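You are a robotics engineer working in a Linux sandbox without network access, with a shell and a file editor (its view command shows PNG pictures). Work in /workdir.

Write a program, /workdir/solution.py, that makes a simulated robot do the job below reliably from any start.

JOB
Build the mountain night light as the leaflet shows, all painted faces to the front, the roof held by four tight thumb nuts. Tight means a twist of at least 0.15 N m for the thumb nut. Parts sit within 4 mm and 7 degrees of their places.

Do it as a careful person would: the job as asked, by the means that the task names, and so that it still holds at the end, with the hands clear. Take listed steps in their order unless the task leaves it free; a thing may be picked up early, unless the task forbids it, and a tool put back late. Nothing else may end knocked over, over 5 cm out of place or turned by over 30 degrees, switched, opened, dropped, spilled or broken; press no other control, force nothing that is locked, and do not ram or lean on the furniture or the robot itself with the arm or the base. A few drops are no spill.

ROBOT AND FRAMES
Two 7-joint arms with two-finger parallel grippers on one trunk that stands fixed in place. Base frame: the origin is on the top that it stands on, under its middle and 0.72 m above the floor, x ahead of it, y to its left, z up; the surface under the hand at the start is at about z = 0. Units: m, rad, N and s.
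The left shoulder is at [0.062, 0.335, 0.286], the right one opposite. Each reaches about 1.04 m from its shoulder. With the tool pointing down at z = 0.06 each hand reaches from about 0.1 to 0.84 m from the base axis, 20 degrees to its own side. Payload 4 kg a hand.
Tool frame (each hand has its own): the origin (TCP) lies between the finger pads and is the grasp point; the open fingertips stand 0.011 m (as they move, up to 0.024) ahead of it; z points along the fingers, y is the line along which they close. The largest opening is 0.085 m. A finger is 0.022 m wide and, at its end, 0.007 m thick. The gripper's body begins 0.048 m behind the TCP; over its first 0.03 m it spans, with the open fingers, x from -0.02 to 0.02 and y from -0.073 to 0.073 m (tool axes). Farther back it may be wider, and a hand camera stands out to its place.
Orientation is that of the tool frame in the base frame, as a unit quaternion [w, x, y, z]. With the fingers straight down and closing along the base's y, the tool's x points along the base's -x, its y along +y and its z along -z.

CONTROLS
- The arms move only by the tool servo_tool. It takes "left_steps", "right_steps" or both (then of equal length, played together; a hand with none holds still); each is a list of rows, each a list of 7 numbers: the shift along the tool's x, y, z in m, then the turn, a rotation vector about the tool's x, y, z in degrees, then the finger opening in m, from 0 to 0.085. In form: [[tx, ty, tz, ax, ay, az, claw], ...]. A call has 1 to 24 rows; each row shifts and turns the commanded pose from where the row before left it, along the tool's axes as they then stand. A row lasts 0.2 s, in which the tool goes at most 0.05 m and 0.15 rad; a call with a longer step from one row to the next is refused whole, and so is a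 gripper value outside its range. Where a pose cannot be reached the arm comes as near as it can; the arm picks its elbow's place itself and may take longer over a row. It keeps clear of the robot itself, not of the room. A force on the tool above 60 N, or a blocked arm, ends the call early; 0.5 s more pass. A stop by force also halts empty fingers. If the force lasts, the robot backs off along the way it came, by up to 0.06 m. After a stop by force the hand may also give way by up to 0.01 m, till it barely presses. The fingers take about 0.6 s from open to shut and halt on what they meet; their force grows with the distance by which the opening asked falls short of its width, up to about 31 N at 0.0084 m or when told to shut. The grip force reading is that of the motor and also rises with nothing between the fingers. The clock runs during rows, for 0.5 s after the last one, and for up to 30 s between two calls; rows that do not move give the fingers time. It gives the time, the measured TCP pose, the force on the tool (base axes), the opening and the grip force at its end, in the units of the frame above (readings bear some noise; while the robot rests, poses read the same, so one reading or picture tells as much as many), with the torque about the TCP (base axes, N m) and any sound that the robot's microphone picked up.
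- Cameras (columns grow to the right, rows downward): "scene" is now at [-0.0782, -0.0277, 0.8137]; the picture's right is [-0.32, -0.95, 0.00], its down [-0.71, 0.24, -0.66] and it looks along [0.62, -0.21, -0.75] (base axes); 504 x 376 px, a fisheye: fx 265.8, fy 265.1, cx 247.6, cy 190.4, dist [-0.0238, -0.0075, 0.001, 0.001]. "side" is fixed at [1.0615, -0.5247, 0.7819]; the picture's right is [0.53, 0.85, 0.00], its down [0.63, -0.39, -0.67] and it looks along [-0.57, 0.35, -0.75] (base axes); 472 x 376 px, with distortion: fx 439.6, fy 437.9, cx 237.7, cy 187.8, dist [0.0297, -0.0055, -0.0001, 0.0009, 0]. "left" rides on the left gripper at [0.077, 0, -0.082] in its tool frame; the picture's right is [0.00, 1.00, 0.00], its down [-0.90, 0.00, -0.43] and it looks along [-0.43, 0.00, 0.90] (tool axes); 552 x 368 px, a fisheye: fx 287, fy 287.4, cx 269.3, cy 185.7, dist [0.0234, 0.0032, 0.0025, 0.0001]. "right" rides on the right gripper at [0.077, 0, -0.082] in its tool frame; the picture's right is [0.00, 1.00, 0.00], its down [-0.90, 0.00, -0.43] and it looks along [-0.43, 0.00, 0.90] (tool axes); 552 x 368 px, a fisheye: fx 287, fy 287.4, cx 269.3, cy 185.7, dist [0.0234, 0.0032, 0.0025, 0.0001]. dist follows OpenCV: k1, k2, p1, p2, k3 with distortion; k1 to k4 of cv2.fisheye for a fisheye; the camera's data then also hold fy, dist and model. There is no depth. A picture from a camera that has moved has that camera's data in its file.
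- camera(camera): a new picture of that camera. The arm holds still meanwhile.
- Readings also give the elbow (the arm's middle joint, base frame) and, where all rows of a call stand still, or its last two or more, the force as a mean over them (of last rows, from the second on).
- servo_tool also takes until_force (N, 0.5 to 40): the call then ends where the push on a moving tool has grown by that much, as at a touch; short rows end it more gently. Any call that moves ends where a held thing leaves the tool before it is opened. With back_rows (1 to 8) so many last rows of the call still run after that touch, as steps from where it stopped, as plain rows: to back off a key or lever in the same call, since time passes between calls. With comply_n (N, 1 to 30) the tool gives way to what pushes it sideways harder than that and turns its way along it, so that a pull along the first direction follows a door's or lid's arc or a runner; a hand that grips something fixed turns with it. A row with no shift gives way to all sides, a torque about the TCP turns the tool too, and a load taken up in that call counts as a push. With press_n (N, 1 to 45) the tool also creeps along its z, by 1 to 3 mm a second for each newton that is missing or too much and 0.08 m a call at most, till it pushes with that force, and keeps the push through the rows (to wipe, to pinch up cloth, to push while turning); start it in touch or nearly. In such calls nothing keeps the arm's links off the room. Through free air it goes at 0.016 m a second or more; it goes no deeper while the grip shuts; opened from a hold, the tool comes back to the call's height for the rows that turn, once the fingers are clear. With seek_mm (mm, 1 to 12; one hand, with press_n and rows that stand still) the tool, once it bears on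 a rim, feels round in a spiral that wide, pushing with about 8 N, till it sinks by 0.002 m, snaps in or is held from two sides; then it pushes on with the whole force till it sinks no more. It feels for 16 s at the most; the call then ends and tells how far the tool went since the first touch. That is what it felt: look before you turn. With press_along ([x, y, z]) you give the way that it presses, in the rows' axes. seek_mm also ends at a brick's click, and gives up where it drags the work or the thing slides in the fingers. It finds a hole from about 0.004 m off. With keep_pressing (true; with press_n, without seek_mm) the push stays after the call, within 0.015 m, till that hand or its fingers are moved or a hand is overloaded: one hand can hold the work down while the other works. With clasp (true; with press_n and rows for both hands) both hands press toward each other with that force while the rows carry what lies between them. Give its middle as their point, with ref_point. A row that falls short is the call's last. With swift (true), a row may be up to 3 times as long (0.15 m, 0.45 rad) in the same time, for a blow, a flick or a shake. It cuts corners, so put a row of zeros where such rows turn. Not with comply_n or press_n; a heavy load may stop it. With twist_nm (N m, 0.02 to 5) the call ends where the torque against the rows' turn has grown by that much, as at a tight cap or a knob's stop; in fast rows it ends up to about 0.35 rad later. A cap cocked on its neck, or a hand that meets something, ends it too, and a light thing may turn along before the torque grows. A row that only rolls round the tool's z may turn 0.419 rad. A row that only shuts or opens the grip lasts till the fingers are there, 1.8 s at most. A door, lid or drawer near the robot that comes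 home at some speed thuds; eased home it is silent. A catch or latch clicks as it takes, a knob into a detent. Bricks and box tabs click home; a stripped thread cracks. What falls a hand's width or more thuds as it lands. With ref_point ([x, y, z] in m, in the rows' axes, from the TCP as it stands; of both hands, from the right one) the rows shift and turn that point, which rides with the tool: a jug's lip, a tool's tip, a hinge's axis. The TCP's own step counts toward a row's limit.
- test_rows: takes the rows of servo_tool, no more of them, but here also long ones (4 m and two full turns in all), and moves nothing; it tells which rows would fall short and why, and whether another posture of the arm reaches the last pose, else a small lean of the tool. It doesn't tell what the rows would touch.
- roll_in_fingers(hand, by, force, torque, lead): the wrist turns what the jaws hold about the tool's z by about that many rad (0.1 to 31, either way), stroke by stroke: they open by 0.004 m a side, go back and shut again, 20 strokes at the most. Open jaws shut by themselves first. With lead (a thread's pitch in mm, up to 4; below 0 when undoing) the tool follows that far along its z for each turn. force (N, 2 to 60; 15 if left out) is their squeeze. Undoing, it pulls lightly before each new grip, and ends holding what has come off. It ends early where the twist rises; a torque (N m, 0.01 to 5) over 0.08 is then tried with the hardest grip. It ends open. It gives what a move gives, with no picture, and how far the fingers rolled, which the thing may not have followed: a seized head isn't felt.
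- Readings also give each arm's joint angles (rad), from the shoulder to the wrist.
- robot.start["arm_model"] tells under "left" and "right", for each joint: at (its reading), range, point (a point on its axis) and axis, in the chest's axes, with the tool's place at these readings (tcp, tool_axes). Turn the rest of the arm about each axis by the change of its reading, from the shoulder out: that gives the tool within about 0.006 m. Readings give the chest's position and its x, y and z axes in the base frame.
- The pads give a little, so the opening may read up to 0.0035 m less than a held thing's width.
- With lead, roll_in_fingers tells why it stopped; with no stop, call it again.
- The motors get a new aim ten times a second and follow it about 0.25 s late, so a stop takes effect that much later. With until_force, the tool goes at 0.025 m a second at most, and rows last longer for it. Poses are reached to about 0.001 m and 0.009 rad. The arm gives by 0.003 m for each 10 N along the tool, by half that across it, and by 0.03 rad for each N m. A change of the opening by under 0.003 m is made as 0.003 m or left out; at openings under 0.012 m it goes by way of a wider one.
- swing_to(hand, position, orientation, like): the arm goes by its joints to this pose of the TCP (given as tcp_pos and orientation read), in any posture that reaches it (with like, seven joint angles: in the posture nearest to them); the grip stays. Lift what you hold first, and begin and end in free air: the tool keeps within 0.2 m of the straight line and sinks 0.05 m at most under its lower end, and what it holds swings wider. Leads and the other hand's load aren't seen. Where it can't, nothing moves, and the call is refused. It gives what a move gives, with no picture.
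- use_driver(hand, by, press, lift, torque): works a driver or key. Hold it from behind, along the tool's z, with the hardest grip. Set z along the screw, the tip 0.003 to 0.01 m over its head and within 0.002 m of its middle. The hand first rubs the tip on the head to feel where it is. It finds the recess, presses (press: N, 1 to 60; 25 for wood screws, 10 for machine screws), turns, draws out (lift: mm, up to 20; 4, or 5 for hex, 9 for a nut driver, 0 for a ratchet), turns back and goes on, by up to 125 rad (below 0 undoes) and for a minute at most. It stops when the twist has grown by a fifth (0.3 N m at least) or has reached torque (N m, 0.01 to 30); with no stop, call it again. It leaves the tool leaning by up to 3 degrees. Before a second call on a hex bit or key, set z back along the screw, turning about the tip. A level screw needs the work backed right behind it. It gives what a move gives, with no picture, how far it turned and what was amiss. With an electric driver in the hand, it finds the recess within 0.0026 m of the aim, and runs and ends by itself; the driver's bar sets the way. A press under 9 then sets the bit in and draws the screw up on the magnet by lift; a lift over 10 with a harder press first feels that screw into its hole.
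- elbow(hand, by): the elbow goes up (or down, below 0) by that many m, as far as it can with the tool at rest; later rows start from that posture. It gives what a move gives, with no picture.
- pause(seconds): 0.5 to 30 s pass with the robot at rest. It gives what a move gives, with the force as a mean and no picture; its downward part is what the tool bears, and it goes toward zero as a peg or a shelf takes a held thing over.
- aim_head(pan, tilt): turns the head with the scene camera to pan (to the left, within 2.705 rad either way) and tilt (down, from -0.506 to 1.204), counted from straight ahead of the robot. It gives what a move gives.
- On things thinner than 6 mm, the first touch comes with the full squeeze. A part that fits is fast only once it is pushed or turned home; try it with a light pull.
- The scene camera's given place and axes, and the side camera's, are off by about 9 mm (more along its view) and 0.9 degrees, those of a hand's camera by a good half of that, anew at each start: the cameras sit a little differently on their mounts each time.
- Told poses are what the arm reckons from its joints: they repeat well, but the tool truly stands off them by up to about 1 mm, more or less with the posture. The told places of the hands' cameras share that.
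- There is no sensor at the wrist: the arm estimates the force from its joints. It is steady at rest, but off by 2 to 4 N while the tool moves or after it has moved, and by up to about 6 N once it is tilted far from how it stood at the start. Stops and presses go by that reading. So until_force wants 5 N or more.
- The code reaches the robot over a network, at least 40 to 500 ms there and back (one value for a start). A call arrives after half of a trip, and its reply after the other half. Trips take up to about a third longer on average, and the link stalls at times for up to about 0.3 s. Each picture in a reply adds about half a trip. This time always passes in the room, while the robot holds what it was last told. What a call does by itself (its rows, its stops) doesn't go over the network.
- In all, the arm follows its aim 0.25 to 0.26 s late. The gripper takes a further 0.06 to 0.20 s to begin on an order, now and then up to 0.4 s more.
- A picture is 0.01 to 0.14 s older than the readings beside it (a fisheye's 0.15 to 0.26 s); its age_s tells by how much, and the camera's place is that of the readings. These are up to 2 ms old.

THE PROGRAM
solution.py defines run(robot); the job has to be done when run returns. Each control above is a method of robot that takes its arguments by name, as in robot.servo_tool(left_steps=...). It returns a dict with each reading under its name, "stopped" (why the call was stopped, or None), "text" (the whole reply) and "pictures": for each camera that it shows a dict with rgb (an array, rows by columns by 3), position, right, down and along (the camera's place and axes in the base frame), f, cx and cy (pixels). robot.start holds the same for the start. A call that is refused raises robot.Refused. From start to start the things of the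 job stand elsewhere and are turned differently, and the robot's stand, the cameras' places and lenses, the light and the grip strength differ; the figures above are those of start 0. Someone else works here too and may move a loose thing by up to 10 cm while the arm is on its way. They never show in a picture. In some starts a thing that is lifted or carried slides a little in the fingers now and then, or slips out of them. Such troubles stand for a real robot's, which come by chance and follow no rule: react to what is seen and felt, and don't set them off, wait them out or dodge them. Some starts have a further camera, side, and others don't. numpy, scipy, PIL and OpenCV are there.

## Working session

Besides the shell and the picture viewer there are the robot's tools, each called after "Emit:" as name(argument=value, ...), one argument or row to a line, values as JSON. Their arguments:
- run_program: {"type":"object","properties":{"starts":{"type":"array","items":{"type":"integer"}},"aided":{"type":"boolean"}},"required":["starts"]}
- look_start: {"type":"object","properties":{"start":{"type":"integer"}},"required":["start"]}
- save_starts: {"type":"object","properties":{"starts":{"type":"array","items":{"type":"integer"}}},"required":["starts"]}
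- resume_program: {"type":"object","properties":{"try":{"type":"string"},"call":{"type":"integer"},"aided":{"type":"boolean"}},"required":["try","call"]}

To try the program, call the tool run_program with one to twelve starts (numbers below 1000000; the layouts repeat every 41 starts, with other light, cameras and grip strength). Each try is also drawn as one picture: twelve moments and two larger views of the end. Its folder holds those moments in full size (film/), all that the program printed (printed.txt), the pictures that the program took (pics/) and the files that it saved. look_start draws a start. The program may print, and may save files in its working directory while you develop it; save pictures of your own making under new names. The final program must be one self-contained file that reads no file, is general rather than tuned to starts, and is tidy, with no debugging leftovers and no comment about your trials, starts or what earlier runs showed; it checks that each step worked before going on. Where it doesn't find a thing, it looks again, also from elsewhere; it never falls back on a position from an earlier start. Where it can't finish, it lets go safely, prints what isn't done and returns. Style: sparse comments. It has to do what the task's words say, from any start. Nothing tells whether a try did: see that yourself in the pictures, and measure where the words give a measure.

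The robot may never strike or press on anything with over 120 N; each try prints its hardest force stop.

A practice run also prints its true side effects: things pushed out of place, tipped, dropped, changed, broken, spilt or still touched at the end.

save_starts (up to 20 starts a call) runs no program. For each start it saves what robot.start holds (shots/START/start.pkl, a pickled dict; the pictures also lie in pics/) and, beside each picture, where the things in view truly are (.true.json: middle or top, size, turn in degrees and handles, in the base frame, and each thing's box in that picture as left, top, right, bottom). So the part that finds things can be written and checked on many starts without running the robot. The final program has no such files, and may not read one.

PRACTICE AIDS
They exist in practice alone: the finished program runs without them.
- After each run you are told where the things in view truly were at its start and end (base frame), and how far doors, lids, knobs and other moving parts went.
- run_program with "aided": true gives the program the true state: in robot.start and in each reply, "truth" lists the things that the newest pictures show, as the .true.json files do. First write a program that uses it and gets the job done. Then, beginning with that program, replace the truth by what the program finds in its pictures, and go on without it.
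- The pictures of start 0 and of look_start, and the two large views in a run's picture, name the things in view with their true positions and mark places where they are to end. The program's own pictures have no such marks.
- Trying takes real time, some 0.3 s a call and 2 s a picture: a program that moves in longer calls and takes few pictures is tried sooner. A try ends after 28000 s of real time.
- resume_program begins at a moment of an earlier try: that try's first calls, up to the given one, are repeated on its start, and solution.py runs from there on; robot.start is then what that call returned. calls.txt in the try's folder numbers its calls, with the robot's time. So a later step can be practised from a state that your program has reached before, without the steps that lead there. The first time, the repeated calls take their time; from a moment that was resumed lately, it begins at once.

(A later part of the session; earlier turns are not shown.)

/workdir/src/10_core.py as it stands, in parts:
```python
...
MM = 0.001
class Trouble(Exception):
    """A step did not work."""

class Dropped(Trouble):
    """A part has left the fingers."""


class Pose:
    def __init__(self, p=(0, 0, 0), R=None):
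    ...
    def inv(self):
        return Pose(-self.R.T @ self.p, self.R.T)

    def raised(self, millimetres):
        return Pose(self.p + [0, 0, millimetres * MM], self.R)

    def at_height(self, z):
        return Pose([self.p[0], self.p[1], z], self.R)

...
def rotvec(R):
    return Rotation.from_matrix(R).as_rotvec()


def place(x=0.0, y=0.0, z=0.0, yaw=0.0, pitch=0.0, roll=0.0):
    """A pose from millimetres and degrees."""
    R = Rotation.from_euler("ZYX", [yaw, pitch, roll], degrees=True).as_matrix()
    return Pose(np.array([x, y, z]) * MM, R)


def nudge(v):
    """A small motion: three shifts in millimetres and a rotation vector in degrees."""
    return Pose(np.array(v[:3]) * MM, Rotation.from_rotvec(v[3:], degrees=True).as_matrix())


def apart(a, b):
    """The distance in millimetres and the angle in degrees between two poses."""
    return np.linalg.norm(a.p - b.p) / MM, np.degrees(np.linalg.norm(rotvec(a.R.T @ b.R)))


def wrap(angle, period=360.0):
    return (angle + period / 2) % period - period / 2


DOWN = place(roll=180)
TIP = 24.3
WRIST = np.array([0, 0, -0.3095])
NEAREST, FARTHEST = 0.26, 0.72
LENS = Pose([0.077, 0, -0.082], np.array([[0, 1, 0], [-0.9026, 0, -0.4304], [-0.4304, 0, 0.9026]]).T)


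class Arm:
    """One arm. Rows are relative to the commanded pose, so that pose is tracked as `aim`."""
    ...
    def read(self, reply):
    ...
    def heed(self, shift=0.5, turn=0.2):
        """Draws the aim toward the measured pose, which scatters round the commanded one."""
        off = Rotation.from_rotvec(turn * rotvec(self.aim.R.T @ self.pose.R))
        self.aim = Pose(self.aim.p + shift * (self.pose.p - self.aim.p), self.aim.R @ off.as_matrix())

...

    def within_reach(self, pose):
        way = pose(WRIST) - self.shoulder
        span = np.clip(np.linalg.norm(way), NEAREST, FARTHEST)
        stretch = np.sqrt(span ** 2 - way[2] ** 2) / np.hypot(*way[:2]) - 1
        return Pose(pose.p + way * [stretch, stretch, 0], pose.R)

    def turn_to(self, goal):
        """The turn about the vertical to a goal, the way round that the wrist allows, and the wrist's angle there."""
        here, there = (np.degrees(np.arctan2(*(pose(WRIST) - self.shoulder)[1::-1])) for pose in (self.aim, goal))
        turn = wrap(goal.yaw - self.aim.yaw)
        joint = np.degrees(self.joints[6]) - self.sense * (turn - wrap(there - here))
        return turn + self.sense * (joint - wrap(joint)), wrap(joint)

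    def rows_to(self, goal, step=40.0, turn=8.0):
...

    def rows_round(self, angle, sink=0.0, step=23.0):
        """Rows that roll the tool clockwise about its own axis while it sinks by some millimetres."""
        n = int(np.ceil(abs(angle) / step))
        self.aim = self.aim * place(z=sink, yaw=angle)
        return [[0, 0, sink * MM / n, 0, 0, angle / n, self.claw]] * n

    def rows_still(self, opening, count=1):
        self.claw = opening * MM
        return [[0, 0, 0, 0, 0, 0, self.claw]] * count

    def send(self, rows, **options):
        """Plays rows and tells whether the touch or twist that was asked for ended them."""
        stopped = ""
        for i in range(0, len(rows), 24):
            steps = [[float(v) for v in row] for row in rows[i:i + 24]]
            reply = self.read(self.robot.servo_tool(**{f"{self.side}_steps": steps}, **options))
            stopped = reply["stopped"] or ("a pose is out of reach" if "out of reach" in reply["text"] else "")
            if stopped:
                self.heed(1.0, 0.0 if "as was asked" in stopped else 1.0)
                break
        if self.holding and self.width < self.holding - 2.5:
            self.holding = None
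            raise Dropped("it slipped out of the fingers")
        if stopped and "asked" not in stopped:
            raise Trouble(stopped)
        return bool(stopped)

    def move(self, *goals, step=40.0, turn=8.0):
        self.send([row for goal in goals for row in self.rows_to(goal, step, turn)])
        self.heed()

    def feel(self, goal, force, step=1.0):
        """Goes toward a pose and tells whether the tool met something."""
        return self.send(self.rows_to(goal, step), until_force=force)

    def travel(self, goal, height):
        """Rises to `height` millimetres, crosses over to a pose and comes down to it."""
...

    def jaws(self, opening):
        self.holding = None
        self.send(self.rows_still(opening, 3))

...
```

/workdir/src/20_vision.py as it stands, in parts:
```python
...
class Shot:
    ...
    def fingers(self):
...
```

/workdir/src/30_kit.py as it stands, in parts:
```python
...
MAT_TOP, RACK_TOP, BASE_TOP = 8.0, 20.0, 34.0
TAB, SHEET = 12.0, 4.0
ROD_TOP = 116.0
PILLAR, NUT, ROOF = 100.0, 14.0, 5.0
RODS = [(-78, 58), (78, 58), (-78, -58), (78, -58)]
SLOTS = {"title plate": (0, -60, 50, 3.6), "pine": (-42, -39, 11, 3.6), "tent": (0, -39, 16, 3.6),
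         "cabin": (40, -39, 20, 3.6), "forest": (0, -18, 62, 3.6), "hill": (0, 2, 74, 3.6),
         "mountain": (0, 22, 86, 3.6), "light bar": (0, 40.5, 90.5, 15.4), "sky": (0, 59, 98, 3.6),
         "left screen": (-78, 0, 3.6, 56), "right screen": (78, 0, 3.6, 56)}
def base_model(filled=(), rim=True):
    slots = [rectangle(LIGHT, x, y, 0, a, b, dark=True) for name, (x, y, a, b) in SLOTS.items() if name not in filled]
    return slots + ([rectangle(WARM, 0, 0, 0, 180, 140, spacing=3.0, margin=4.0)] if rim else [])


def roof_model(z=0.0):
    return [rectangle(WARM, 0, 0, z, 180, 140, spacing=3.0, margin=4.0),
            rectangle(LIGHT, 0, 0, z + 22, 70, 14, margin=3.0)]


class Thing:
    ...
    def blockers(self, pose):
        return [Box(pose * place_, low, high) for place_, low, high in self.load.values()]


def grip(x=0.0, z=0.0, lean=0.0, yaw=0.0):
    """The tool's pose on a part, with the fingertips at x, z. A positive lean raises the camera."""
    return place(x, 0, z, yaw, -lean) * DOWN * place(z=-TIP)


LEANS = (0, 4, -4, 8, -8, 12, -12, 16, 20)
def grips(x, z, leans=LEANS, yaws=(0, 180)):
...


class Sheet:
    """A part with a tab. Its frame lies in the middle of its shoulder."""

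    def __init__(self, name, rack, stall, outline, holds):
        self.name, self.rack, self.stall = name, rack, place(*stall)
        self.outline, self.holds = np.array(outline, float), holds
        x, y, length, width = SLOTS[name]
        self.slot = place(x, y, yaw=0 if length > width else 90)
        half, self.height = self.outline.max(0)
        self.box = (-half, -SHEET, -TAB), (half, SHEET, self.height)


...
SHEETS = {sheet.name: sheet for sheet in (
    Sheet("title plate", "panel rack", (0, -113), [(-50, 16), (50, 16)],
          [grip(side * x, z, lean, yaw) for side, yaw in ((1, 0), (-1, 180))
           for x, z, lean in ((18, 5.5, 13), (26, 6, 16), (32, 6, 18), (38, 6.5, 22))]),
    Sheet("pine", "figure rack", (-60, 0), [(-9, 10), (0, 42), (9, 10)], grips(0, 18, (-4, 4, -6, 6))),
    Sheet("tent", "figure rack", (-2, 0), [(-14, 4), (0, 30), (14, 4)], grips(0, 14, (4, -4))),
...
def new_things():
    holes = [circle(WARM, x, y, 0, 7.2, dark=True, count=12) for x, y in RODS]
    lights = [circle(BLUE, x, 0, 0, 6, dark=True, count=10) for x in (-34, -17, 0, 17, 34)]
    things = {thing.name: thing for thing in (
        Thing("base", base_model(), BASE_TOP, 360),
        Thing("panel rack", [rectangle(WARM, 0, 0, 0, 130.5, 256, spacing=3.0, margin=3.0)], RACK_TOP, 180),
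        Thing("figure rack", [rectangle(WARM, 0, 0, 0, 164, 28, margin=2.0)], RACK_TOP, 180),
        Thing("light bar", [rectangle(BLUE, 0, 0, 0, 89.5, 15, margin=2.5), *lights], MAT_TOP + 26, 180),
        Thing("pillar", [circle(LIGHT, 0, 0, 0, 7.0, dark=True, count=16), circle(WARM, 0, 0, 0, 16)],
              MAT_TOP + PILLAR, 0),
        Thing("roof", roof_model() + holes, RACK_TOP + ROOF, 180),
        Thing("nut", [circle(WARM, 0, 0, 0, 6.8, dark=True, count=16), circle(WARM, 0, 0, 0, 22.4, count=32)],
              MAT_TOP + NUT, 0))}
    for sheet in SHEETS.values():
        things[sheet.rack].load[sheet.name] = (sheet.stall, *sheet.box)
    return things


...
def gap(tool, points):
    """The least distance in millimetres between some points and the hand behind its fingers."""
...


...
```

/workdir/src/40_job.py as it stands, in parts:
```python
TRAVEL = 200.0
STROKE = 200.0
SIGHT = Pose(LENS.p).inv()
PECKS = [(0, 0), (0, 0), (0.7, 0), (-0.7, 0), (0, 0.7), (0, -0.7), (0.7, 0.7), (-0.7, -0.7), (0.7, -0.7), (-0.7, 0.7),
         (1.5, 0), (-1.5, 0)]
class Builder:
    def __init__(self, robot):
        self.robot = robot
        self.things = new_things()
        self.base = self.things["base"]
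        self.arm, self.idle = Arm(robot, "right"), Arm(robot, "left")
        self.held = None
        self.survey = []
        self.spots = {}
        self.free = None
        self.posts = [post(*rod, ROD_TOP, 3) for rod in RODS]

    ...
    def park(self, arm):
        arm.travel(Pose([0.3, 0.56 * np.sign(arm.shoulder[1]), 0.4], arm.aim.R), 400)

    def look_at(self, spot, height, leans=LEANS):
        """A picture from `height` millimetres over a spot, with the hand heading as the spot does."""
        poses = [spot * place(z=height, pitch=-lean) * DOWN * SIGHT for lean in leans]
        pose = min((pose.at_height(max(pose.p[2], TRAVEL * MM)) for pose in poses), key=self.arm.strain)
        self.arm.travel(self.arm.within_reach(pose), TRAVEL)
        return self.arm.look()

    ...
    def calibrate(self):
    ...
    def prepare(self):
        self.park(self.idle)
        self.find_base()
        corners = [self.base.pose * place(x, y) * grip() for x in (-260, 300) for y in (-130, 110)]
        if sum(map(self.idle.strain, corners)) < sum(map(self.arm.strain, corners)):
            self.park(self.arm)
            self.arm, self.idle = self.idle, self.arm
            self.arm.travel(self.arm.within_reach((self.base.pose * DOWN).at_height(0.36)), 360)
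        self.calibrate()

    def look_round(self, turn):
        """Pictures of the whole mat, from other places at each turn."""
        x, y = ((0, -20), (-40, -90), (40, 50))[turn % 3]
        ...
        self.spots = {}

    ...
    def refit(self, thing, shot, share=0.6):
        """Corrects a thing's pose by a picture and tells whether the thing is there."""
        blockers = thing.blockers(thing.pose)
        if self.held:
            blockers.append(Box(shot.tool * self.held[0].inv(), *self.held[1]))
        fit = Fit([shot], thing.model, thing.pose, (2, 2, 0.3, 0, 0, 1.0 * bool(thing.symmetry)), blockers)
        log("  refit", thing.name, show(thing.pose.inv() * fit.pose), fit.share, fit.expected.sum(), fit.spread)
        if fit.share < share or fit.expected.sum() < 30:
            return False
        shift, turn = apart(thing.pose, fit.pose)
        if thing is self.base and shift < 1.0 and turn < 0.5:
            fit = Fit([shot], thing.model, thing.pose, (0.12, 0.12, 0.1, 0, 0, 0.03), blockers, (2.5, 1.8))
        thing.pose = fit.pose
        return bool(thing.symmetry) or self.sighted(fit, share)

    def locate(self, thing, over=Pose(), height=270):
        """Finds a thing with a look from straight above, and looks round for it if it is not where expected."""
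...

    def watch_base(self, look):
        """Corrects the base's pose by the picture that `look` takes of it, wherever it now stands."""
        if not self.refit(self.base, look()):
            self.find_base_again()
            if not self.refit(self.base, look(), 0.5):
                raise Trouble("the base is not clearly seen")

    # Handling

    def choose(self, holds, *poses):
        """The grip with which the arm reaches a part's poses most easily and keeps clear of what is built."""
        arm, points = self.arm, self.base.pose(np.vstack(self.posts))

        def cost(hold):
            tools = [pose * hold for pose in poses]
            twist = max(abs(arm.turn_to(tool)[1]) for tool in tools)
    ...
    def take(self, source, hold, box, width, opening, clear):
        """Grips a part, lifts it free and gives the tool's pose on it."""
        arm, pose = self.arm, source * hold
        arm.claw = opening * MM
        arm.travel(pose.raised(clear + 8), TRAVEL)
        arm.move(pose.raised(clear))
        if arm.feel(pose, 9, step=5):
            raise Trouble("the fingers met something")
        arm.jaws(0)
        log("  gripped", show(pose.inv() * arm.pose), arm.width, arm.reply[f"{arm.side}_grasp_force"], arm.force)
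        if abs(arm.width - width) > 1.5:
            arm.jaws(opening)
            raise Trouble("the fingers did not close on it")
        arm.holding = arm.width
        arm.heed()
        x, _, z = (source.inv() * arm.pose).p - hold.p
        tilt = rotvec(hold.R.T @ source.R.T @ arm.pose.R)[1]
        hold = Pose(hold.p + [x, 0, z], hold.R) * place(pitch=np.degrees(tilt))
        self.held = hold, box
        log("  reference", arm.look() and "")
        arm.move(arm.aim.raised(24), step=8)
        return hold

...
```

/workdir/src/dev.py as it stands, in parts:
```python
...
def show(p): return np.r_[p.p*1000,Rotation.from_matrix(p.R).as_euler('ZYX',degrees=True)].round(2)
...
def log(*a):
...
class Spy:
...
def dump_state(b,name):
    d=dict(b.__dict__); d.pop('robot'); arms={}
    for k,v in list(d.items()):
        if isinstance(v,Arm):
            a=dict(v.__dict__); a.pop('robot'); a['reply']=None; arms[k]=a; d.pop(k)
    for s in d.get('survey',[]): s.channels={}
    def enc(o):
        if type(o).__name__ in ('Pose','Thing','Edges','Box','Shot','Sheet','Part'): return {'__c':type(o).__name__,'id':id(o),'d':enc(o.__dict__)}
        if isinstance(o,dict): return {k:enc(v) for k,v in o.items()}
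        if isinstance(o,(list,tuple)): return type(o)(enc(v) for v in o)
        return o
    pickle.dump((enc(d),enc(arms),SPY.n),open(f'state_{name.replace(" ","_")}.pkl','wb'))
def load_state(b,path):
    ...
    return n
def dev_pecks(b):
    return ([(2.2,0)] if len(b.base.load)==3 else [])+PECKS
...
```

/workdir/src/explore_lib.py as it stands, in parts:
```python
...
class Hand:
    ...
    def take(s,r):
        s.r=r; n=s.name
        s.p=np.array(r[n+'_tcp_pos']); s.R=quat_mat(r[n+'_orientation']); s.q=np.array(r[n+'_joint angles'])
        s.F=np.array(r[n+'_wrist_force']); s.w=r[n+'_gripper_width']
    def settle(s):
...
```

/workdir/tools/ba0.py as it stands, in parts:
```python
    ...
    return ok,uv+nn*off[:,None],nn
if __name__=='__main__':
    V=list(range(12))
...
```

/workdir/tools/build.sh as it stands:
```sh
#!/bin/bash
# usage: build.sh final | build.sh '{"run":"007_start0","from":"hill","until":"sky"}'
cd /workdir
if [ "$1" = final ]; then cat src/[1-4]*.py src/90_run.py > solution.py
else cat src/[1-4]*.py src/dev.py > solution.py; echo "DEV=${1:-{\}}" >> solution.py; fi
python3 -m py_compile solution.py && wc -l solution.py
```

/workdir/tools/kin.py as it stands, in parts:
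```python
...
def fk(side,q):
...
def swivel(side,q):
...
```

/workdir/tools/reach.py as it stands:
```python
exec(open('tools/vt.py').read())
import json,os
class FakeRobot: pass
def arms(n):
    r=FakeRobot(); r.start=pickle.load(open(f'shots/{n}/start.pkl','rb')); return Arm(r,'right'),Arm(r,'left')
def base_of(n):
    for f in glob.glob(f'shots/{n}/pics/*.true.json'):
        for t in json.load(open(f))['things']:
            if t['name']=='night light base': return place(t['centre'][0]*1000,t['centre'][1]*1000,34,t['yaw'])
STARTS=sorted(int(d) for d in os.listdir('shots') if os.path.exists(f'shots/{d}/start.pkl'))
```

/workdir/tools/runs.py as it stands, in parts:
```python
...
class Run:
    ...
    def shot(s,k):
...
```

```bash
cd /workdir && cp -r src src_013 && python3 - <<'E'
import re
p='src/10_core.py'; s=open(p).read()
s=s.replace('''class Dropped(Trouble):
    """A part has left the fingers."""


''','')
s=s.replace("NEAREST, FARTHEST = 0.26, 0.72\n","NEAREST, FARTHEST = 0.26, 0.72\nUPPER_ARM, FOREARM = 0.42, 0.315\n")
s=s.replace('''    def within_reach(self, pose):
        way = pose(WRIST) - self.shoulder
        span = np.clip(np.linalg.norm(way), NEAREST, FARTHEST)
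        stretch = np.sqrt(span ** 2 - way[2] ** 2) / np.hypot(*way[:2]) - 1
''','''    def within_reach(self, pose, easy=False):
        """The nearest pose of the same height in reach; an easy one also keeps the elbow ahead of the shoulder."""
        way = pose(WRIST) - self.shoulder
        out = np.clip(np.linalg.norm(way), NEAREST, FARTHEST) ** 2 - way[2] ** 2
        if easy:
            out = max(out, (FOREARM + 0.06) ** 2 - (way[2] - UPPER_ARM) ** 2)
        stretch = np.sqrt(out) / np.hypot(*way[:2]) - 1
''')
s=s.replace("def rows_round(self, angle, sink=0.0, step=23.0):","def rows_round(self, angle, sink=0.0, step=12.0):")
s=s.replace("n = int(np.ceil(abs(angle) / step))\n","n = max(1, round(abs(angle) / step))\n")
s=s.replace('''            stopped = reply["stopped"] or ("a pose is out of reach" if "out of reach" in reply["text"] else "")
            if stopped:
                self.heed(1.0, 0.0 if "as was asked" in stopped else 1.0)
                break
        if self.holding and self.width < self.holding - 2.5:
            self.holding = None
            raise Dropped("it slipped out of the fingers")
        if stopped and "asked" not in stopped:
            raise Trouble(stopped)
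        return bool(stopped)
''','''            stopped = reply["stopped"]
            if stopped:
                self.heed(1.0, 0.0 if "as was asked" in stopped else 1.0)
                break
        if self.holding and self.width < self.holding - 2.5:
            self.holding = None
            raise Trouble("it slipped out of the fingers")
        if stopped and "asked" not in stopped:
            raise Trouble(stopped)
        if "out of reach" in self.reply["text"] and max(apart(self.aim, self.pose)) > 2.5:
            self.heed(1.0, 1.0)
            raise Trouble("a pose is out of reach")
        return bool(stopped)
''')
s=s.replace('''    def jaws(self, opening):''','''    def raise_elbow(self):
        try:
            self.read(self.robot.elbow(hand=self.side, by=0.2))
        except self.robot.Refused:
            pass

    def jaws(self, opening):''')
open(p,'w').write(s)

p='src/30_kit.py'; s=open(p).read()
s=s.replace("PILLAR, NUT, ROOF = 100.0, 14.0, 5.0\n","PILLAR_TOP, ROOF_TOP, NUT_TOP = 100.0, 105.0, 119.0\n")
s=s.replace('''class Sheet:
    """A part with a tab. Its frame lies in the middle of its shoulder."""

    def __init__(self, name, rack, stall, outline, holds):
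        self.name, self.rack, self.stall = name, rack, place(*stall)
        self.outline, self.holds = np.array(outline, float), holds
        x, y, length, width = SLOTS[name]
        self.slot = place(x, y, yaw=0 if length > width else 90)
        half, self.height = self.outline.max(0)
        self.box = (-half, -SHEET, -TAB), (half, SHEET, self.height)
''','''class Part:
    """Something that is carried. The jaws read `width` on it, and it reaches `hang` below its frame."""

    def __init__(self, width, length, depth, hang, height=0.0):
        self.width, self.hang, self.height = width, hang, height
        self.box = (-length / 2, -depth / 2, -hang), (length / 2, depth / 2, height)


BAR, PILLAR, ROOF, NUT = Part(15, 90, 16, 26), Part(16, 16, 16, 100), Part(14, 180, 140, 5), Part(22.7, 24, 24, 14)


class Sheet(Part):
    """A part with a tab. Its frame lies in the middle of its shoulder."""

    def __init__(self, name, rack, stall, outline, holds):
        self.name, self.rack, self.stall = name, rack, place(*stall)
        self.outline, self.holds = np.array(outline, float), holds
        x, y, length, width = SLOTS[name]
        self.slot = place(x, y, yaw=0 if length > width else 90)
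        half, height = self.outline.max(0)
        super().__init__(SHEET, 2 * half, 2 * SHEET, TAB, height)
''')
s=s.replace("MAT_TOP + 26, 180)","MAT_TOP + BAR.hang, 180)").replace("MAT_TOP + PILLAR, 0)","MAT_TOP + PILLAR.hang, 0)").replace("RACK_TOP + ROOF, 180)","RACK_TOP + ROOF.hang, 180)").replace("MAT_TOP + NUT, 0)","MAT_TOP + NUT.hang, 0)")
open(p,'w').write(s)

p='src/40_job.py'; s=open(p).read()
head=s[:s.index("    # Handling")]
head=head.replace("STROKE = 200.0","STROKE = 264.0")
head=re.sub(r"PECKS = \[.*?\]\n","""PECKS = [(0, 0), (0, 0), (-0.6, 0), (0.6, 0), (0, 0.6), (0, -0.6), (-0.6, 0.6), (0.6, -0.6), (-0.6, -0.6), (0.6, 0.6),
         (-1.3, 0), (1.3, 0), (0, 1.2), (0, -1.2)]
""",head,flags=re.S)
head=head.replace("        self.held = None\n","        self.part = self.hold = self.source = None\n").replace("self.free = None","self.vacant = []")
head=head.replace("Pose([0.3, 0.56 * np.sign(arm.shoulder[1]), 0.4], arm.aim.R)","Pose([0.38, 0.56 * np.sign(arm.shoulder[1]), 0.4], (place(yaw=arm.aim.yaw) * DOWN).R)")
head=head.replace("self.arm.travel(self.arm.within_reach(pose), TRAVEL)","self.arm.travel(self.arm.within_reach(pose, easy=True), TRAVEL)")
head=head.replace("        self.calibrate()\n","        self.calibrate()\n        self.look_round(0)\n        self.arm.raise_elbow()\n")
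head=head.replace('''        if self.held:
            blockers.append(Box(shot.tool * self.held[0].inv(), *self.held[1]))''','''        if self.arm.holding:
            blockers.append(Box(shot.tool * self.hold.inv(), *self.part.box))''')
head=head.replace("        thing.pose = fit.pose\n        return bool","        thing.pose = fit.pose.at_height(thing.top * MM)\n        return bool")
body='''    def inspect(self):
        """Shows the held part to the other hand's camera, to learn how it now sits in the fingers."""
        arm, eye = self.arm, self.idle
        x, y, _ = self.base.pose.p / MM

        def poses(heading, side):
            spot = place(x, y, BASE_TOP + ROD_TOP + 20, heading)
            return (spot * place(220, 0, 140, pitch=40) * DOWN * SIGHT,
                    spot * place(z=self.part.hang, yaw=side) * self.hold)

        def cost(pair):
            span = np.linalg.norm(pair[0](WRIST) - eye.shoulder) / MM
            turn, wrist = arm.turn_to(pair[1])
            limits = abs(span - 540) - 80, abs(eye.turn_to(pair[0])[1]) - 140, abs(wrist) - 150
            return abs(turn) + 10 * sum(max(0.0, excess) for excess in limits)

        view, shown = min((poses(heading, side) for heading in range(0, 360, 5) for side in (90, -90)), key=cost)
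        height = shown.p[2] / MM + 60
        arm.travel(min((shown.raised(60) * place(x) for x in (-200, 200)),
                       key=lambda pose: apart(pose, arm.within_reach(pose, easy=True))), height)
        eye.travel(view, 400)
        empty, shots = eye.look(), []
        for pose in (shown.raised(60), shown):
            arm.move(pose)
            shots.append(eye.look())
            arm.read(eye.reply)
            shots[-1].carrier = arm.pose
        self.park(eye)
        self.dev_save(empty, shots)

    # Handling

    def choose(self, holds, *poses, avoid=()):
        """The grip with which the arm reaches a part's poses most easily and keeps clear of what is built."""
        arm, points = self.arm, self.base.pose(np.vstack(self.posts))

        def cost(hold):
            tools = [pose * hold for pose in poses]
            twist = max(abs(arm.turn_to(tool)[1]) for tool in tools)
            room = min(gap(tool, points) for tool in tools)
            crowded = sum((abs(tools[0].inv()(other.p)[:2]) < [27 * MM, 45 * MM]).all() for other in avoid)
            return (max(map(arm.strain, tools)) + 3 * max(0.0, 6 - room) + 100 * (room < 1) + 30 * crowded
                    + max(0.0, twist - 160) / 10)

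        hold = min(holds, key=cost)
        log("  chose", show(hold), cost(hold))
        if cost(hold) > 60:
            raise Trouble("the hand cannot get at it")
        return hold

    def take(self, part, source, hold):
        """Grips a part and lifts it free."""
        arm, pose = self.arm, source * hold
        clear = part.height + TIP - hold.p[2] / MM + 10
        arm.claw = (part.width + 10) * MM
        arm.travel(pose.raised(clear + 8), TRAVEL)
        arm.move(pose.raised(clear))
        if arm.feel(pose, 9, step=5):
            raise Trouble("the fingers met something")
        arm.jaws(0)
        log("  gripped", show(pose.inv() * arm.pose), arm.width, arm.squeeze, arm.force)
        if abs(arm.width - part.width) > 1.5:
            arm.jaws(max(arm.width + 4, part.width + 10))
            raise Trouble("the fingers did not close on it")
        arm.holding = arm.width
        arm.heed()
        x, _, z = hold.R.T @ ((source.inv() * arm.pose).p - hold.p) / MM
        tilt = rotvec(hold.R.T @ source.R.T @ arm.pose.R)[1]
        self.part, self.source, self.hold = part, source, hold * place(x, 0, z, pitch=np.degrees(tilt))
        arm.move(arm.aim.raised(24), step=8)
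        self.dev_taken()

    def let_go(self):
        self.arm.jaws(self.part.width + 8)
        self.arm.move(self.arm.aim.raised(self.part.height + TIP - self.hold.p[2] / MM + 10), step=10)

    def height_over(self, pose):
        return (self.arm.pose.p[2] - pose.p[2]) / MM

    def bring(self, seat, rim):
        """Carries the held part over its seat on the base and gives the tool's pose with the part home."""
        arm = self.arm
        height = BASE_TOP + ROD_TOP + 20 + self.part.hang + self.hold.p[2] / MM

        def home():
            return self.base.pose * seat * self.hold

        def look():
            arm.travel(home().at_height(height * MM), height)
            return arm.look()

        if self.part is NUT:
            self.watch_base(lambda: self.look_at(self.base.pose * place(40), 400))
        elif self.part is not ROOF:
            self.watch_base(look)
        if self.part in (NUT, ROOF):
            arm.travel(home().at_height(height * MM), height)
        elif self.part is not PILLAR:
            arm.move(home().raised(rim + 18), step=20)
            self.refit(self.base, arm.look(), 0.8)
        arm.move(home().raised(rim + 14), step=5)
        return home()

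    def lower(self, home, rim, rest, pecks):
        """Feels the held part past a rim, down to `rest` mm over its seat, and tells whether it got there."""
        arm = self.arm
        for x, y in pecks:
            goal = Pose(home.p + self.base.pose.R @ [x * MM, y * MM, 0], home.R)
            arm.move(goal.at_height(arm.aim.p[2]))
            for force in (5, 8, 10):
                arm.feel(goal.raised(rest - 3), force)
                height = self.height_over(home)
                log("  entry", (x, y), force, (arm.pose.p - home.p) / MM @ self.base.pose.R, arm.force)
                if height < rest + 1.6:
                    return True
                if height > rim - 1.5:
                    break
                arm.move(goal.raised(height + 1))
            arm.move(goal.raised(max(height, rim) + 3), step=4)
            if height > rim + 2:
                break
        return False

    def insert(self, seat, rim, rest=0.0):
        for pecks in (PECKS[:6], PECKS[:6], PECKS):
            if self.lower(self.bring(seat, rim), rim, rest, pecks):
                return
            self.inspect()
        raise Trouble("it does not go in")

    def fill(self, name, seat, box):
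        self.base.load[name] = (seat, *box)
        self.base.model = base_model(self.base.load)

    def set_sheet(self, name):
        sheet, arm = SHEETS[name], self.arm
        rack, slot = self.things[sheet.rack], sheet.slot
        if "screen" in name:
            slot = min((slot, slot * place(yaw=180)), key=lambda s: abs(arm.turn_to(self.base.pose * s * DOWN)[1]))
        if not arm.holding:
            self.locate(rack, place(45, np.clip(sheet.stall.p[1] / MM, -70, 70)))
            source = rack.pose * sheet.stall
            self.take(sheet, source, self.choose(sheet.holds, source, self.base.pose * slot))
        self.insert(slot, TAB)
        self.let_go()
        del rack.load[name]
        self.fill(name, slot, sheet.box)

    def set_bar(self):
        """The bar goes in leaning back, clear of the mountain, and rights itself when it is let go."""
        bar, arm = self.things["light bar"], self.arm
        x, y, _, _ = SLOTS["light bar"]
        slot = place(x, y - 7.7, -0.5, roll=-16) * place(0, 7.5, BAR.hang)
        if not arm.holding:
            self.locate(bar, place(20))
            self.take(BAR, bar.pose, self.choose(grips(8, -9, (8, 12), (0,)), bar.pose, self.base.pose * slot))
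        self.insert(slot, 4.4, 0.3)
        arm.jaws(arm.width + 4)
        arm.move(arm.aim * place(z=-16), step=3)
        arm.move(arm.aim * place(z=-70), step=20)
        seat = self.base.pose * place(x, y, BAR.hang - TAB)
        fit = Fit([self.look_at(seat * place(40), 250)], bar.model, seat, (1, 1, 5, 0, 5, 0.5))
        log("  bar", show(seat.inv() * fit.pose), fit.share)
        if fit.share < 0.6 or apart(seat, fit.pose)[0] > 4.2:
            raise Trouble("it did not drop into its pocket")
        self.fill("light bar", place(x, y), ((-45, -8, 0), (45, 8, 18)))

    def set_pillar(self, rod):
        pillar, arm, seat = self.things["pillar"], self.arm, place(*rod, PILLAR_TOP)
        if not arm.holding:
            self.locate(pillar, height=190)
            poses = pillar.pose, pillar.pose.raised(30), self.base.pose * seat.raised(35)
            self.take(PILLAR, pillar.pose, self.choose(grips(0, -18, yaws=(0,)), *poses))
        self.insert(seat, ROD_TOP, ROD_TOP - 6)
        arm.feel(arm.aim.at_height((self.base.pose * seat * self.hold).raised(23).p[2]), 8, step=5)
        self.let_go()
        self.vacant.append(pillar.pose)
        pillar.pose = None
        self.fill(rod, seat, PILLAR.box)

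    def set_roof(self):
        roof, seat = self.things["roof"], place(z=ROOF_TOP)
        if not self.arm.holding:
            self.watch_base(lambda: self.look_at(self.base.pose * place(60), 290))
            self.locate(roof, place(60))
            poses = roof.pose, roof.pose.raised(150), self.base.pose * seat.raised(20)
            self.take(ROOF, roof.pose, self.choose(grips(0, 5, yaws=(0,)), *poses))
        self.insert(seat, ROD_TOP - PILLAR_TOP)
        self.let_go()
        self.base.model, self.base.load = roof_model(ROOF_TOP), {}
        self.posts.append(np.array([(x, y, ROOF_TOP - z) for x in range(-90, 91, 10)
                                    for y in range(-70, 71, 10) for z in (0, 30, 60)]) * MM)

    def twists(self, count):
        """The torque against some small turns, by the wrist's reading and by how far the wrist lags."""
        arm, readings = self.arm, []
        for _ in range(count):
            arm.send(arm.rows_round(4, step=2))
            readings.append((arm.twist, wrap(arm.pose.yaw - arm.aim.yaw) / 1.5))
        log("  twists", np.mean(readings, 0), np.array(readings).T.round(2).tolist(), arm.squeeze)
        return np.mean(readings)

    def stroke(self, start, opening, sink):
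        """Grips the nut, turns it and goes back with open fingers."""
        arm = self.arm
        arm.send(arm.rows_to(start) + arm.rows_still(opening) + arm.rows_round(STROKE, sink))
        log("  stroke", (arm.pose.p - start.p) / MM @ self.base.pose.R, arm.force, arm.twist, wrap(arm.pose.yaw - arm.aim.yaw) / 1.5, arm.width, arm.squeeze)
        gripped = abs(arm.width - NUT.width) < 1.5
        arm.send(arm.rows_still(32) + arm.rows_round(-STROKE, -sink))
        arm.heed()
        if not gripped:
            raise Trouble("the fingers missed the nut")

    def pull_tight(self):
        """Turns the nut with the hardest grip and tells whether it resists till the pads slip round it."""
        arm = self.arm
        arm.send(arm.rows_round(8, step=4))
        free = self.twists(6)
        arm.jaws(0)
        felt = []
        while len(felt) < 4 and max(felt, default=0) < 0.3:
            felt.append(self.twists(3) - free)
        arm.send(arm.rows_still(32) + arm.rows_round(-32 - 12 * len(felt)))
        log("  tight?", np.mean(felt), max(felt))
        return np.mean(felt) > 0.08

    def rod_seat(self, rod):
        """The pose of a nut that is screwed down, with the heading at which the wrist begins a stroke."""
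        seat = place(*rod, NUT_TOP)
        wrist = self.arm.turn_to(self.base.pose * seat * DOWN)[1]
        return seat * place(yaw=self.arm.sense * wrist + STROKE / 2)

    def set_nut(self, rod):
        nut = self.things["nut"]
        if not self.arm.holding:
            self.locate(nut)
            holds = [grip(0, 2.5 + abs(lean) / 8 - NUT.hang, lean, yaw) for lean in LEANS
                     for yaw in (0, 30, -30, 60, -60, 90, -90)]
            self.take(NUT, nut.pose, self.choose(holds, nut.pose, nut.pose.raised(30), avoid=self.spots["nut"]))
            heading = place(yaw=self.hold.yaw)
            self.source, self.hold = self.source * heading, heading.inv() * self.hold
        self.insert(self.rod_seat(rod), ROD_TOP - ROOF_TOP, 7)
        self.arm.jaws(32)
        nut.pose = None

    def tighten(self, rod):
        arm = self.arm
        start = (self.base.pose * self.rod_seat(rod) * grip(0, 5 - NUT.hang))
        if apart(arm.aim, start)[0] > 20:
            arm.claw = 32 * MM
            self.watch_base(lambda: self.look_at(self.base.pose * place(40), 400))
            start = (self.base.pose * self.rod_seat(rod) * grip(0, 5 - NUT.hang))
            arm.travel(start.raised(25), TRAVEL)
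        arm.move(start, step=5, turn=4)
        for count in range(1, 16):
            self.stroke(start, 20.5, 2.0 if count < 3 else 1.0)
            if count >= 9 and self.pull_tight():
                break
        else:
            raise Trouble("the nut does not come tight")
        arm.move(start.raised(20), step=10)
        arm.jaws(14)
        arm.feel(start.raised(5), 5)
        proud = self.height_over(start) + 5 - NUT.hang
        log("  proud", proud, arm.force)
        arm.move(start.raised(35), step=10)
        if proud > 2:
            raise Trouble("the nut is not down on the roof")
        self.base.load[rod] = (place(*rod, NUT_TOP), *NUT.box)

    def steps(self):
        sheets = [(name, self.set_sheet, name) for name in SHEETS]
        yield "survey", self.prepare
        yield from sheets[:7]
        yield "light bar", self.set_bar
        yield from sheets[7:]
        for number, rod in enumerate(RODS, 1):
            yield f"pillar {number}", self.set_pillar, rod
        yield "roof", self.set_roof
        for number, rod in enumerate(RODS, 1):
            yield f"nut {number}", self.set_nut, rod
            yield f"tightening nut {number}", self.tighten, rod

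    def back_off(self):
        """Draws both hands out of the work."""
        for arm in (self.idle, self.arm):
            for _ in range(3):
                try:
                    if arm is self.idle:
                        self.park(arm)
                    else:
                        arm.move(arm.within_reach(arm.aim.raised(30)), step=10)
                        arm.raise_elbow()
                    break
                except Trouble:
                    continue

    def attempt(self, step, *details):
        for left in range(4, -1, -1):
            try:
                return step(*details)
            except Trouble as trouble:
                log("TROUBLE", trouble)
                self.back_off()
                if not left:
                    raise
'''
open(p,'w').write(head+body)
s=open('src/30_kit.py').read().replace("Part(14, 180, 140, 5)","Part(14, 180, 140, 5, 22)"); open('src/30_kit.py','w').write(s)

p='src/dev.py'; s=open(p).read()
a=s.index("def dev_pecks"); 
s=s[:a]+'''STEP=None
def dev_save(b,empty,shots):
    pack=lambda s: dict(rgb=s.rgb.astype(np.uint8),told=(s.told.p,s.told.R),tool=(s.tool.p,s.tool.R),focal=s.focal,centre=s.centre,dist=s.dist,opening=s.opening,carrier=(s.carrier.p,s.carrier.R) if getattr(s,'carrier',None) else None)
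    pickle.dump(dict(step=STEP,hold=(b.hold.p,b.hold.R),shots=[pack(s) for s in [empty]+shots]),open(f'insp_{SPY.n:04d}.pkl','wb'))
def dev_taken(b):
    if DEV.get('inspect') and not STEP.startswith(('right','pillar 2','pillar 3','nut 2','nut 3')): b.inspect()
def dev_undo(b,rod):
    arm=b.arm; start=b.base.pose*b.rod_seat(rod)*grip(0,5-NUT.hang)*place(yaw=140)
    arm.claw=.032; arm.move(start.raised(25)); arm.move(start,step=5)
    for opening in (32,0):
        arm.jaws(opening); T=[]
        for i in range(10 if opening else 24):
            arm.send(arm.rows_round(-2,step=1)); T.append((arm.twist,wrap(arm.pose.yaw-arm.aim.yaw)/1.5))
        log('  undo',opening,np.mean(T,0),np.array(T).T.round(2).tolist())
    arm.send(arm.rows_round(70)); arm.jaws(32); arm.move(arm.aim.raised(35))
Builder.dev_save=dev_save; Builder.dev_taken=dev_taken
def run(robot):
    global SPY,STEP
    t0=time.time(); cfg=DEV
    SPY=Spy(robot); b=Builder(SPY); skip=cfg.get('from')
    if skip: SPY.n=load_state(b,f"/workdir/runs/{cfg['run']}/state_{skip.replace(' ','_')}.pkl")
    try:
        SPY.side=b.arm.side; STEP=skip
        if cfg.get('alone'): return globals()[cfg['alone']](b)
        for name,*step in b.steps():
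            if skip and name!=skip: continue
            skip=None; STEP=name
            if cfg.get('only') and not name.startswith(tuple(cfg['only'])): continue
            if name==cfg.get('until'): dump_state(b,name); log('STOP before',name); break
            dump_state(b,name); log('==',name)
            b.attempt(*step)
            if name=='survey' and cfg.get('experiment'): return globals()[cfg['experiment']](b)
        else:
            if cfg.get('undo'): dev_undo(b,RODS[-1])
            print('ALL DONE')
        b.arm.travel(b.arm.aim.raised(60),TRAVEL); b.look_at(b.base.pose*place(40),400)
    except Exception: log(traceback.format_exc()); print(STEP,traceback.format_exc()[-200:])
    log('real',time.time()-t0)
'''
s=s.replace("    d=dict(b.__dict__); d.pop('robot'); arms={}","    d=dict(b.__dict__); d.pop('robot'); d['part']=None; arms={}")
open(p,'w').write(s)
E
tools/build.sh '{"inspect":1,"undo":1}'
```

```text
1123 solution.py
```

```bash
cd /workdir && cat > tools/fake.py <<'E'
"""kinematics-only dry run: python3 tools/fake.py [starts]"""
exec(open('tools/reach.py').read()); exec(open('tools/kin.py').read())
def log(*a): pass
LIM=np.array(M['left']['range'])
class Fake:
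    class Refused(Exception): pass
    def __init__(s,n):
        s.start=pickle.load(open(f'shots/{n}/start.pkl','rb')); s.B=base_of(n); s.t=0; s.step=''; s.notes={}; s.thing=0
        s.q={k:np.array(s.start[k+'_joint angles']) for k in ('left','right')}; s.cmd={k:Pose(*fk(k,s.q[k])[:2]) for k in s.q}; s.w={k:.085 for k in s.q}
        for k in s.q: s.cmd[k].R=Rotation.from_matrix(s.cmd[k].R).as_matrix()
        s.start.update(s.reply())
    def note(s,k,v): s.notes[k]=max(s.notes.get(k,(-1e9,)),(round(v),s.step))
    def ik(s,k):
        q=s.q[k]
        for _ in range(12):
            t,R,J,P=fk(k,q); e=np.r_[s.cmd[k].p-t,rotvec(s.cmd[k].R@R.T)]
            if abs(e).max()<3e-4: break
            free=np.ones(7)
            for _ in range(2):
                Jf=J*free; d=Jf.T@np.linalg.solve(Jf@Jf.T+1e-4*np.eye(6),e); free=free*((q+d>=LIM[:,0])&(q+d<=LIM[:,1]))
            q=np.clip(q+d,*LIM.T)
        s.note('jump',np.degrees(abs(q-s.q[k]).max())); s.q[k]=q
        s.note('swivel',abs(swivel(k,q))); s.note('j6',np.degrees(abs(q[5]))); s.note('-j6',-np.degrees(abs(q[5]))); s.note('-j2',-np.degrees(q[1]))
        if q[1]<0: s.notes.setdefault('flip',(k,s.step))
        return abs(e).max()>3e-3
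    def reply(s,text=''):
        r=dict(t=s.t,stopped=None,text=text)
        for k in s.q:
            t,R,_,_=fk(k,s.q[k]); x,y,z,w=Rotation.from_matrix(R).as_quat()
            r.update({k+'_tcp_pos':t,k+'_orientation':[w,x,y,z],k+'_wrist_force':[0,0,0],k+'_torque':[0,0,.4*(s.w[k]==0)],k+'_grasp_force':30,k+'_joint angles':s.q[k],k+'_gripper_width':max(s.w[k],s.thing*MM)})
        return r
    def servo_tool(s,**o):
        bad=False; s.t+=.7
        for k in s.q:
            rows=o.get(k+'_steps',[]); assert len(rows)<=24
            for r in rows:
                assert np.linalg.norm(r[:3])<=.05 and np.linalg.norm(r[3:6])<=(24 if r[3]==r[4]==0 else 8.59) and 0<=r[6]<=.085,r
                s.cmd[k]=s.cmd[k]*nudge([*np.array(r[:3])/MM,*r[3:6]]); s.w[k]=r[6]; bad|=s.ik(k); s.t+=.2
        if bad: s.notes.setdefault('SHORT',[]).append(s.step)
        return s.reply('out of reach' if bad else '')
    def pause(s,seconds): s.t+=seconds+.2; return s.reply()
    def elbow(s,hand,by):
        for _ in range(100):
            q=s.q[hand]; n=np.linalg.svd(fk(hand,q)[2])[2][-1]*.04; a=abs(swivel(hand,q))
            if a<8: break
            s.q[hand]=np.clip(q+n if abs(swivel(hand,q+n))<a else q-n,*LIM.T); s.ik(hand)
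        return s.reply()
class Dummy: share=1.0; expected=np.array([500])
def look(arm): arm.read(arm.robot.pause(seconds=.5)); return Dummy()
Arm.look=look
def Fit(shots,model,guess,*a,**k): d=Dummy(); d.pose=guess; return d
def fit_in_hand(part,hold,*a,**k): return hold
SPOT={'panel rack':[(-240,-6.7)],'figure rack':[(2,-127)],'light bar':[(0,115)],'pillar':[(x,-57) for x in (150,198,246,294)],'roof':[(220,57)],'nut':[(117,-102),(190,-120),(246,-120),(320,-126)]}
Builder.search=lambda b,t:[(b.base.pose*place(*p)).at_height(t.top*MM) for p in SPOT[t.name]]
Builder.refit=lambda *a:True
Builder.dev_save=lambda *a:None
Builder.dev_taken=lambda b: INSPECT and b.inspect()
_take=Builder.take
def take(b,part,*a): b.robot.thing=part.width; _take(b,part,*a)
Builder.take=take
INSPECT=os.environ.get('INSPECT')
def dry(n):
    global candidates,calibrate
    r=Fake(n); candidates=lambda *a,**k:[(1,r.B)]; calibrate=lambda *a:(Pose(),r.B,0); b=Builder(r)
    for name,step,*a in b.steps():
        r.step=name
        try:
            if name.startswith('tight') and not name.endswith(('1','4')): b.arm.move(b.arm.aim.raised(35)); continue
            step(*a)
        except Trouble as e: r.notes['TROUBLE']=(name,str(e)); break
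    print(n,round(r.B.yaw),b.arm.side,round(r.t),r.notes,flush=True)
if __name__=='__main__':
    for n in map(int,sys.argv[1:]): dry(n)
E
(time python3 tools/fake.py 19 15 8) > /tmp/a.txt 2>&1 & INSPECT=1 python3 tools/fake.py 19 5 8 2 2>&1 | tail -20; wait; cat /tmp/a.txt
```

```text
19 2 right 300 {'jump': (40, 'title plate'), 'swivel': (32, 'hill'), 'j6': (117, 'title plate'), '-j6': (-26, 'tent'), '-j2': (7, 'title plate'), 'flip': ('right', 'title plate'), 'SHORT': ['title plate', 'hill'], 'TROUBLE': ('hill', 'a pose is out of reach')}
5 -2 right 110 {'jump': (43, 'title plate'), 'swivel': (41, 'title plate'), 'j6': (114, 'pine'), '-j6': (-29, 'title plate'), '-j2': (1, 'title plate'), 'flip': ('left', 'title plate'), 'SHORT': ['pine'], 'TROUBLE': ('pine', 'a pose is out of reach')}
8 50 left 1466 {'jump': (126, 'forest'), 'swivel': (112, 'roof'), 'j6': (117, 'tent'), '-j6': (-14, 'light bar'), '-j2': (23, 'pine'), 'flip': ('right', 'survey'), 'SHORT': ['tent', 'cabin', 'cabin', 'forest', 'forest', 'hill', 'hill', 'mountain', 'mountain', 'light bar', 'light bar', 'sky', 'sky', 'left screen', 'left screen', 'right screen', 'right screen', 'pillar 1', 'pillar 1', 'pillar 2', 'pillar 2', 'pillar 3', 'pillar 3', 'pillar 4', 'pillar 4', 'roof', 'roof', 'nut 1', 'nut 1', 'nut 2', 'nut 2', 'nut 3', 'nut 3', 'nut 4', 'nut 4']}
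2 41 left 176 {'jump': (350, 'tent'), 'swivel': (173, 'tent'), 'j6': (117, 'tent'), '-j6': (-50, 'survey'), '-j2': (126, 'tent'), 'flip': ('right', 'survey'), 'SHORT': ['tent', 'tent', 'tent'], 'TROUBLE': ('tent', 'a pose is out of reach')}
19 2 right 892 {'jump': (40, 'title plate'), 'swivel': (84, 'tightening nut 4'), 'j6': (104, 'pillar 4'), '-j6': (-26, 'tent'), '-j2': (16, 'sky'), 'flip': ('right', 'title plate')}
15 5 right 317 {'jump': (30, 'forest'), 'swivel': (49, 'light bar'), 'j6': (98, 'survey'), '-j6': (-26, 'title plate'), '-j2': (48, 'sky'), 'flip': ('right', 'title plate'), 'SHORT': ['left screen'], 'TROUBLE': ('left screen', 'a pose is out of reach')}
8 50 left 863 {'jump': (12, 'pine'), 'swivel': (75, 'survey'), 'j6': (100, 'pillar 4'), '-j6': (-14, 'light bar'), '-j2': (1, 'survey'), 'flip': ('right', 'survey')}

real	0m8.700s
user	0m8.579s
sys	0m0.044s
```

```bash
cd /workdir && cat >> tools/fake.py <<'E'
E
sed -i "s/        if bad: s.notes.setdefault/        if s.step==os.environ.get('STEP'): k=[k for k in s.q if k+'_steps' in o][0]; print(k,len(o[k+'_steps']),show(s.cmd[k]).round(),np.degrees(s.q[k]).round(),round(swivel(k,s.q[k])),'BAD'*int(bad))\n        if bad: s.notes.setdefault/" tools/fake.py; INSPECT=1 STEP=pine python3 tools/fake.py 5 | cut -c1-150 | tail -8;  INSPECT=1 STEP="title plate" python3 tools/fake.py 5 2| cut -c1-150 | grep -v "^right [1-7] \|^left [1-7] "; STEP=survey python3 tools/fake.py 2 | cut -c1-150
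```

```text
right 3 [ 488. -327.  208.   -2.   -0.  180.] [ -9.  23. -13.  98.   6.  60.  -8.] -6 
right 4 [ 461. -326.  104.   -2.    4.  180.] [ -8.  31. -12. 107.   8.  46. -10.] -7 
right 1 [ 461. -326.   96.   -2.    4.  180.] [ -8.  32. -11. 108.   8.  45. -10.] -7 
right 7 [ 461. -326.   62.   -2.    4.  180.] [ -7.  36. -10. 110.   9.  39. -11.] -7 
right 3 [ 461. -326.   62.   -2.    4.  180.] [ -7.  36. -10. 110.   9.  39. -11.] -7 
right 3 [ 461. -326.   86.   -2.    4.  180.] [ -7.  33. -11. 108.   9.  43. -10.] -7 
right 14 [ 723. -201.  270.   -0.    4.  180.] [ 13.  64.  36.   7. -35. 114.  -9.] 26 BAD
5 -2 right 110 {'jump': (43, 'title plate'), 'swivel': (41, 'title plate'), 'j6': (114, 'pine'), '-j6': (-29, 'title plate'), '-j2': (1, 'title plate'
right 10 [ 370. -225.  208.   -2.    0.  180.] [ 26.  10.   9. 116.  -2.  54. -18.] 2 
right 24 [ 265. -312.  200.  178.  -13. -180.] [-31.   7. -37. 124.   3.  63. 170.] -6 
right 9 [ 315. -201.  316.  180.  -13. -180.] [-34.  18. -72.  98.   9.  87. 140.] -23 
left 21 [ 522.  -93.  297.   90.   40. -180.] [ 34.  32.  14.  80. -51.  62. -91.] -7 
left 20 [ 380.  560.  400.   90.   -0. -180.] [ -5.  12.  41.  78.  -8.  93. -45.] -12 
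right 24 [ 507. -261.   66.  178.  -13. -180.] [-20.  56. -50.  88.  38.  69. 139.] -41 
5 -2 right 110 {'jump': (43, 'title plate'), 'swivel': (41, 'title plate'), 'j6': (114, 'pine'), '-j6': (-29, 'title plate'), '-j2': (1, 'title plate'
left 13 [ 293. -264.  208.   41.    0. -180.] [  63.   52.  -15.   45.   12.   84. -115.] 14 
left 17 [595. 119. 316.  45. -13. 180.] [ 24.  35.  -8.  58.  17.  84. -77.] 6 
right 21 [ 371.   49.  297.  135.   40. -180.] [ 53.  41. -36.  70.  52. 104.  47.] -25 
right 19 [ 380. -560.  400.  135.   -0. -180.] [-29.  11.   9.  77.  -2.  92. 173.] 2 
left 24 [497. -65.  66.  41. -13. 180.] [  45.   52.   -8.   74.   23.   57. -104.] 7 
2 41 left 176 {'jump': (350, 'tent'), 'swivel': (173, 'tent'), 'j6': (117, 'tent'), '-j6': (-50, 'survey'), '-j2': (126, 'tent'), 'flip': ('right', 's
left 24 [460. 414. 400. -20.   0. 180.] [-32.  15. -28.  74.   7.  93.  25.] 10 
left 24 [383. 554. 400. 172.   0. 180.] [ -32.   11.    4.   77.   -1.   92. -136.] -1 
left 1 [380. 560. 400. 180.   0. 180.] [ -32.   11.    5.   77.   -1.   92. -143.] -1 
right 24 [ 427. -100.  335.   -0.  -15.  180.] [ 14.  10. -29.  93.  16.  67. -47.] -7 
right 14 [ 380. -560.  400.   -0.   -0.  180.] [-31.  11.   7.  77.  -1.  92.  37.] 2 
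left 18 [448. -28. 360.  41.   0. 180.] [ 26.  35. -37.  54.  20.  96. -96.] 25 
left 14 [445. -24. 242. -55.  -0. 180.] [ 14.  43. -58.  74.  36.  81. -14.] 41 
left 12 [ 462.  -18.  200. -145.  -10. -180.] [  4.  60. -79.  73.  49.  86.  72.] 66 
left 7 [ 439.  -79.  220. -100.   12.  180.] [ 31.  55. -59.  57.  49.  98.  24.] 49 
left 12 [361. -12. 200. -10. -20. 180.] [ 27.  24. -42. 109.  44.  50. -84.] 18 
left 6 [ 434.  -38.  200.   35.  -10. -180.] [  32.   38.  -32.   81.   31.   70. -105.] 21 
left 7 [ 263. -216.  265.   41.  -15. -180.] [  67.   48.  -28.   47.   33.   98. -127.] 24 
left 5 [ 398.  -98.  265.   41.  -15. -180.] [  45.   39.  -29.   65.   32.   87. -115.] 21 
left 5 [ 519.    7.  265.   41.  -15. -180.] [ 29.  38. -29.  67.  33.  81. -99.] 20 
left 4 [ 625.   99.  265.   41.  -15. -180.] [ 17.  42. -28.  58.  33.  81. -83.] 21 
2 41 left 865 {'jump': (14, 'pine'), 'swivel': (66, 'survey'), 'j6': (101, 'survey'), '-j6': (-15, 'light bar'), '-j2': (1, 'survey'), 'flip': ('right
```

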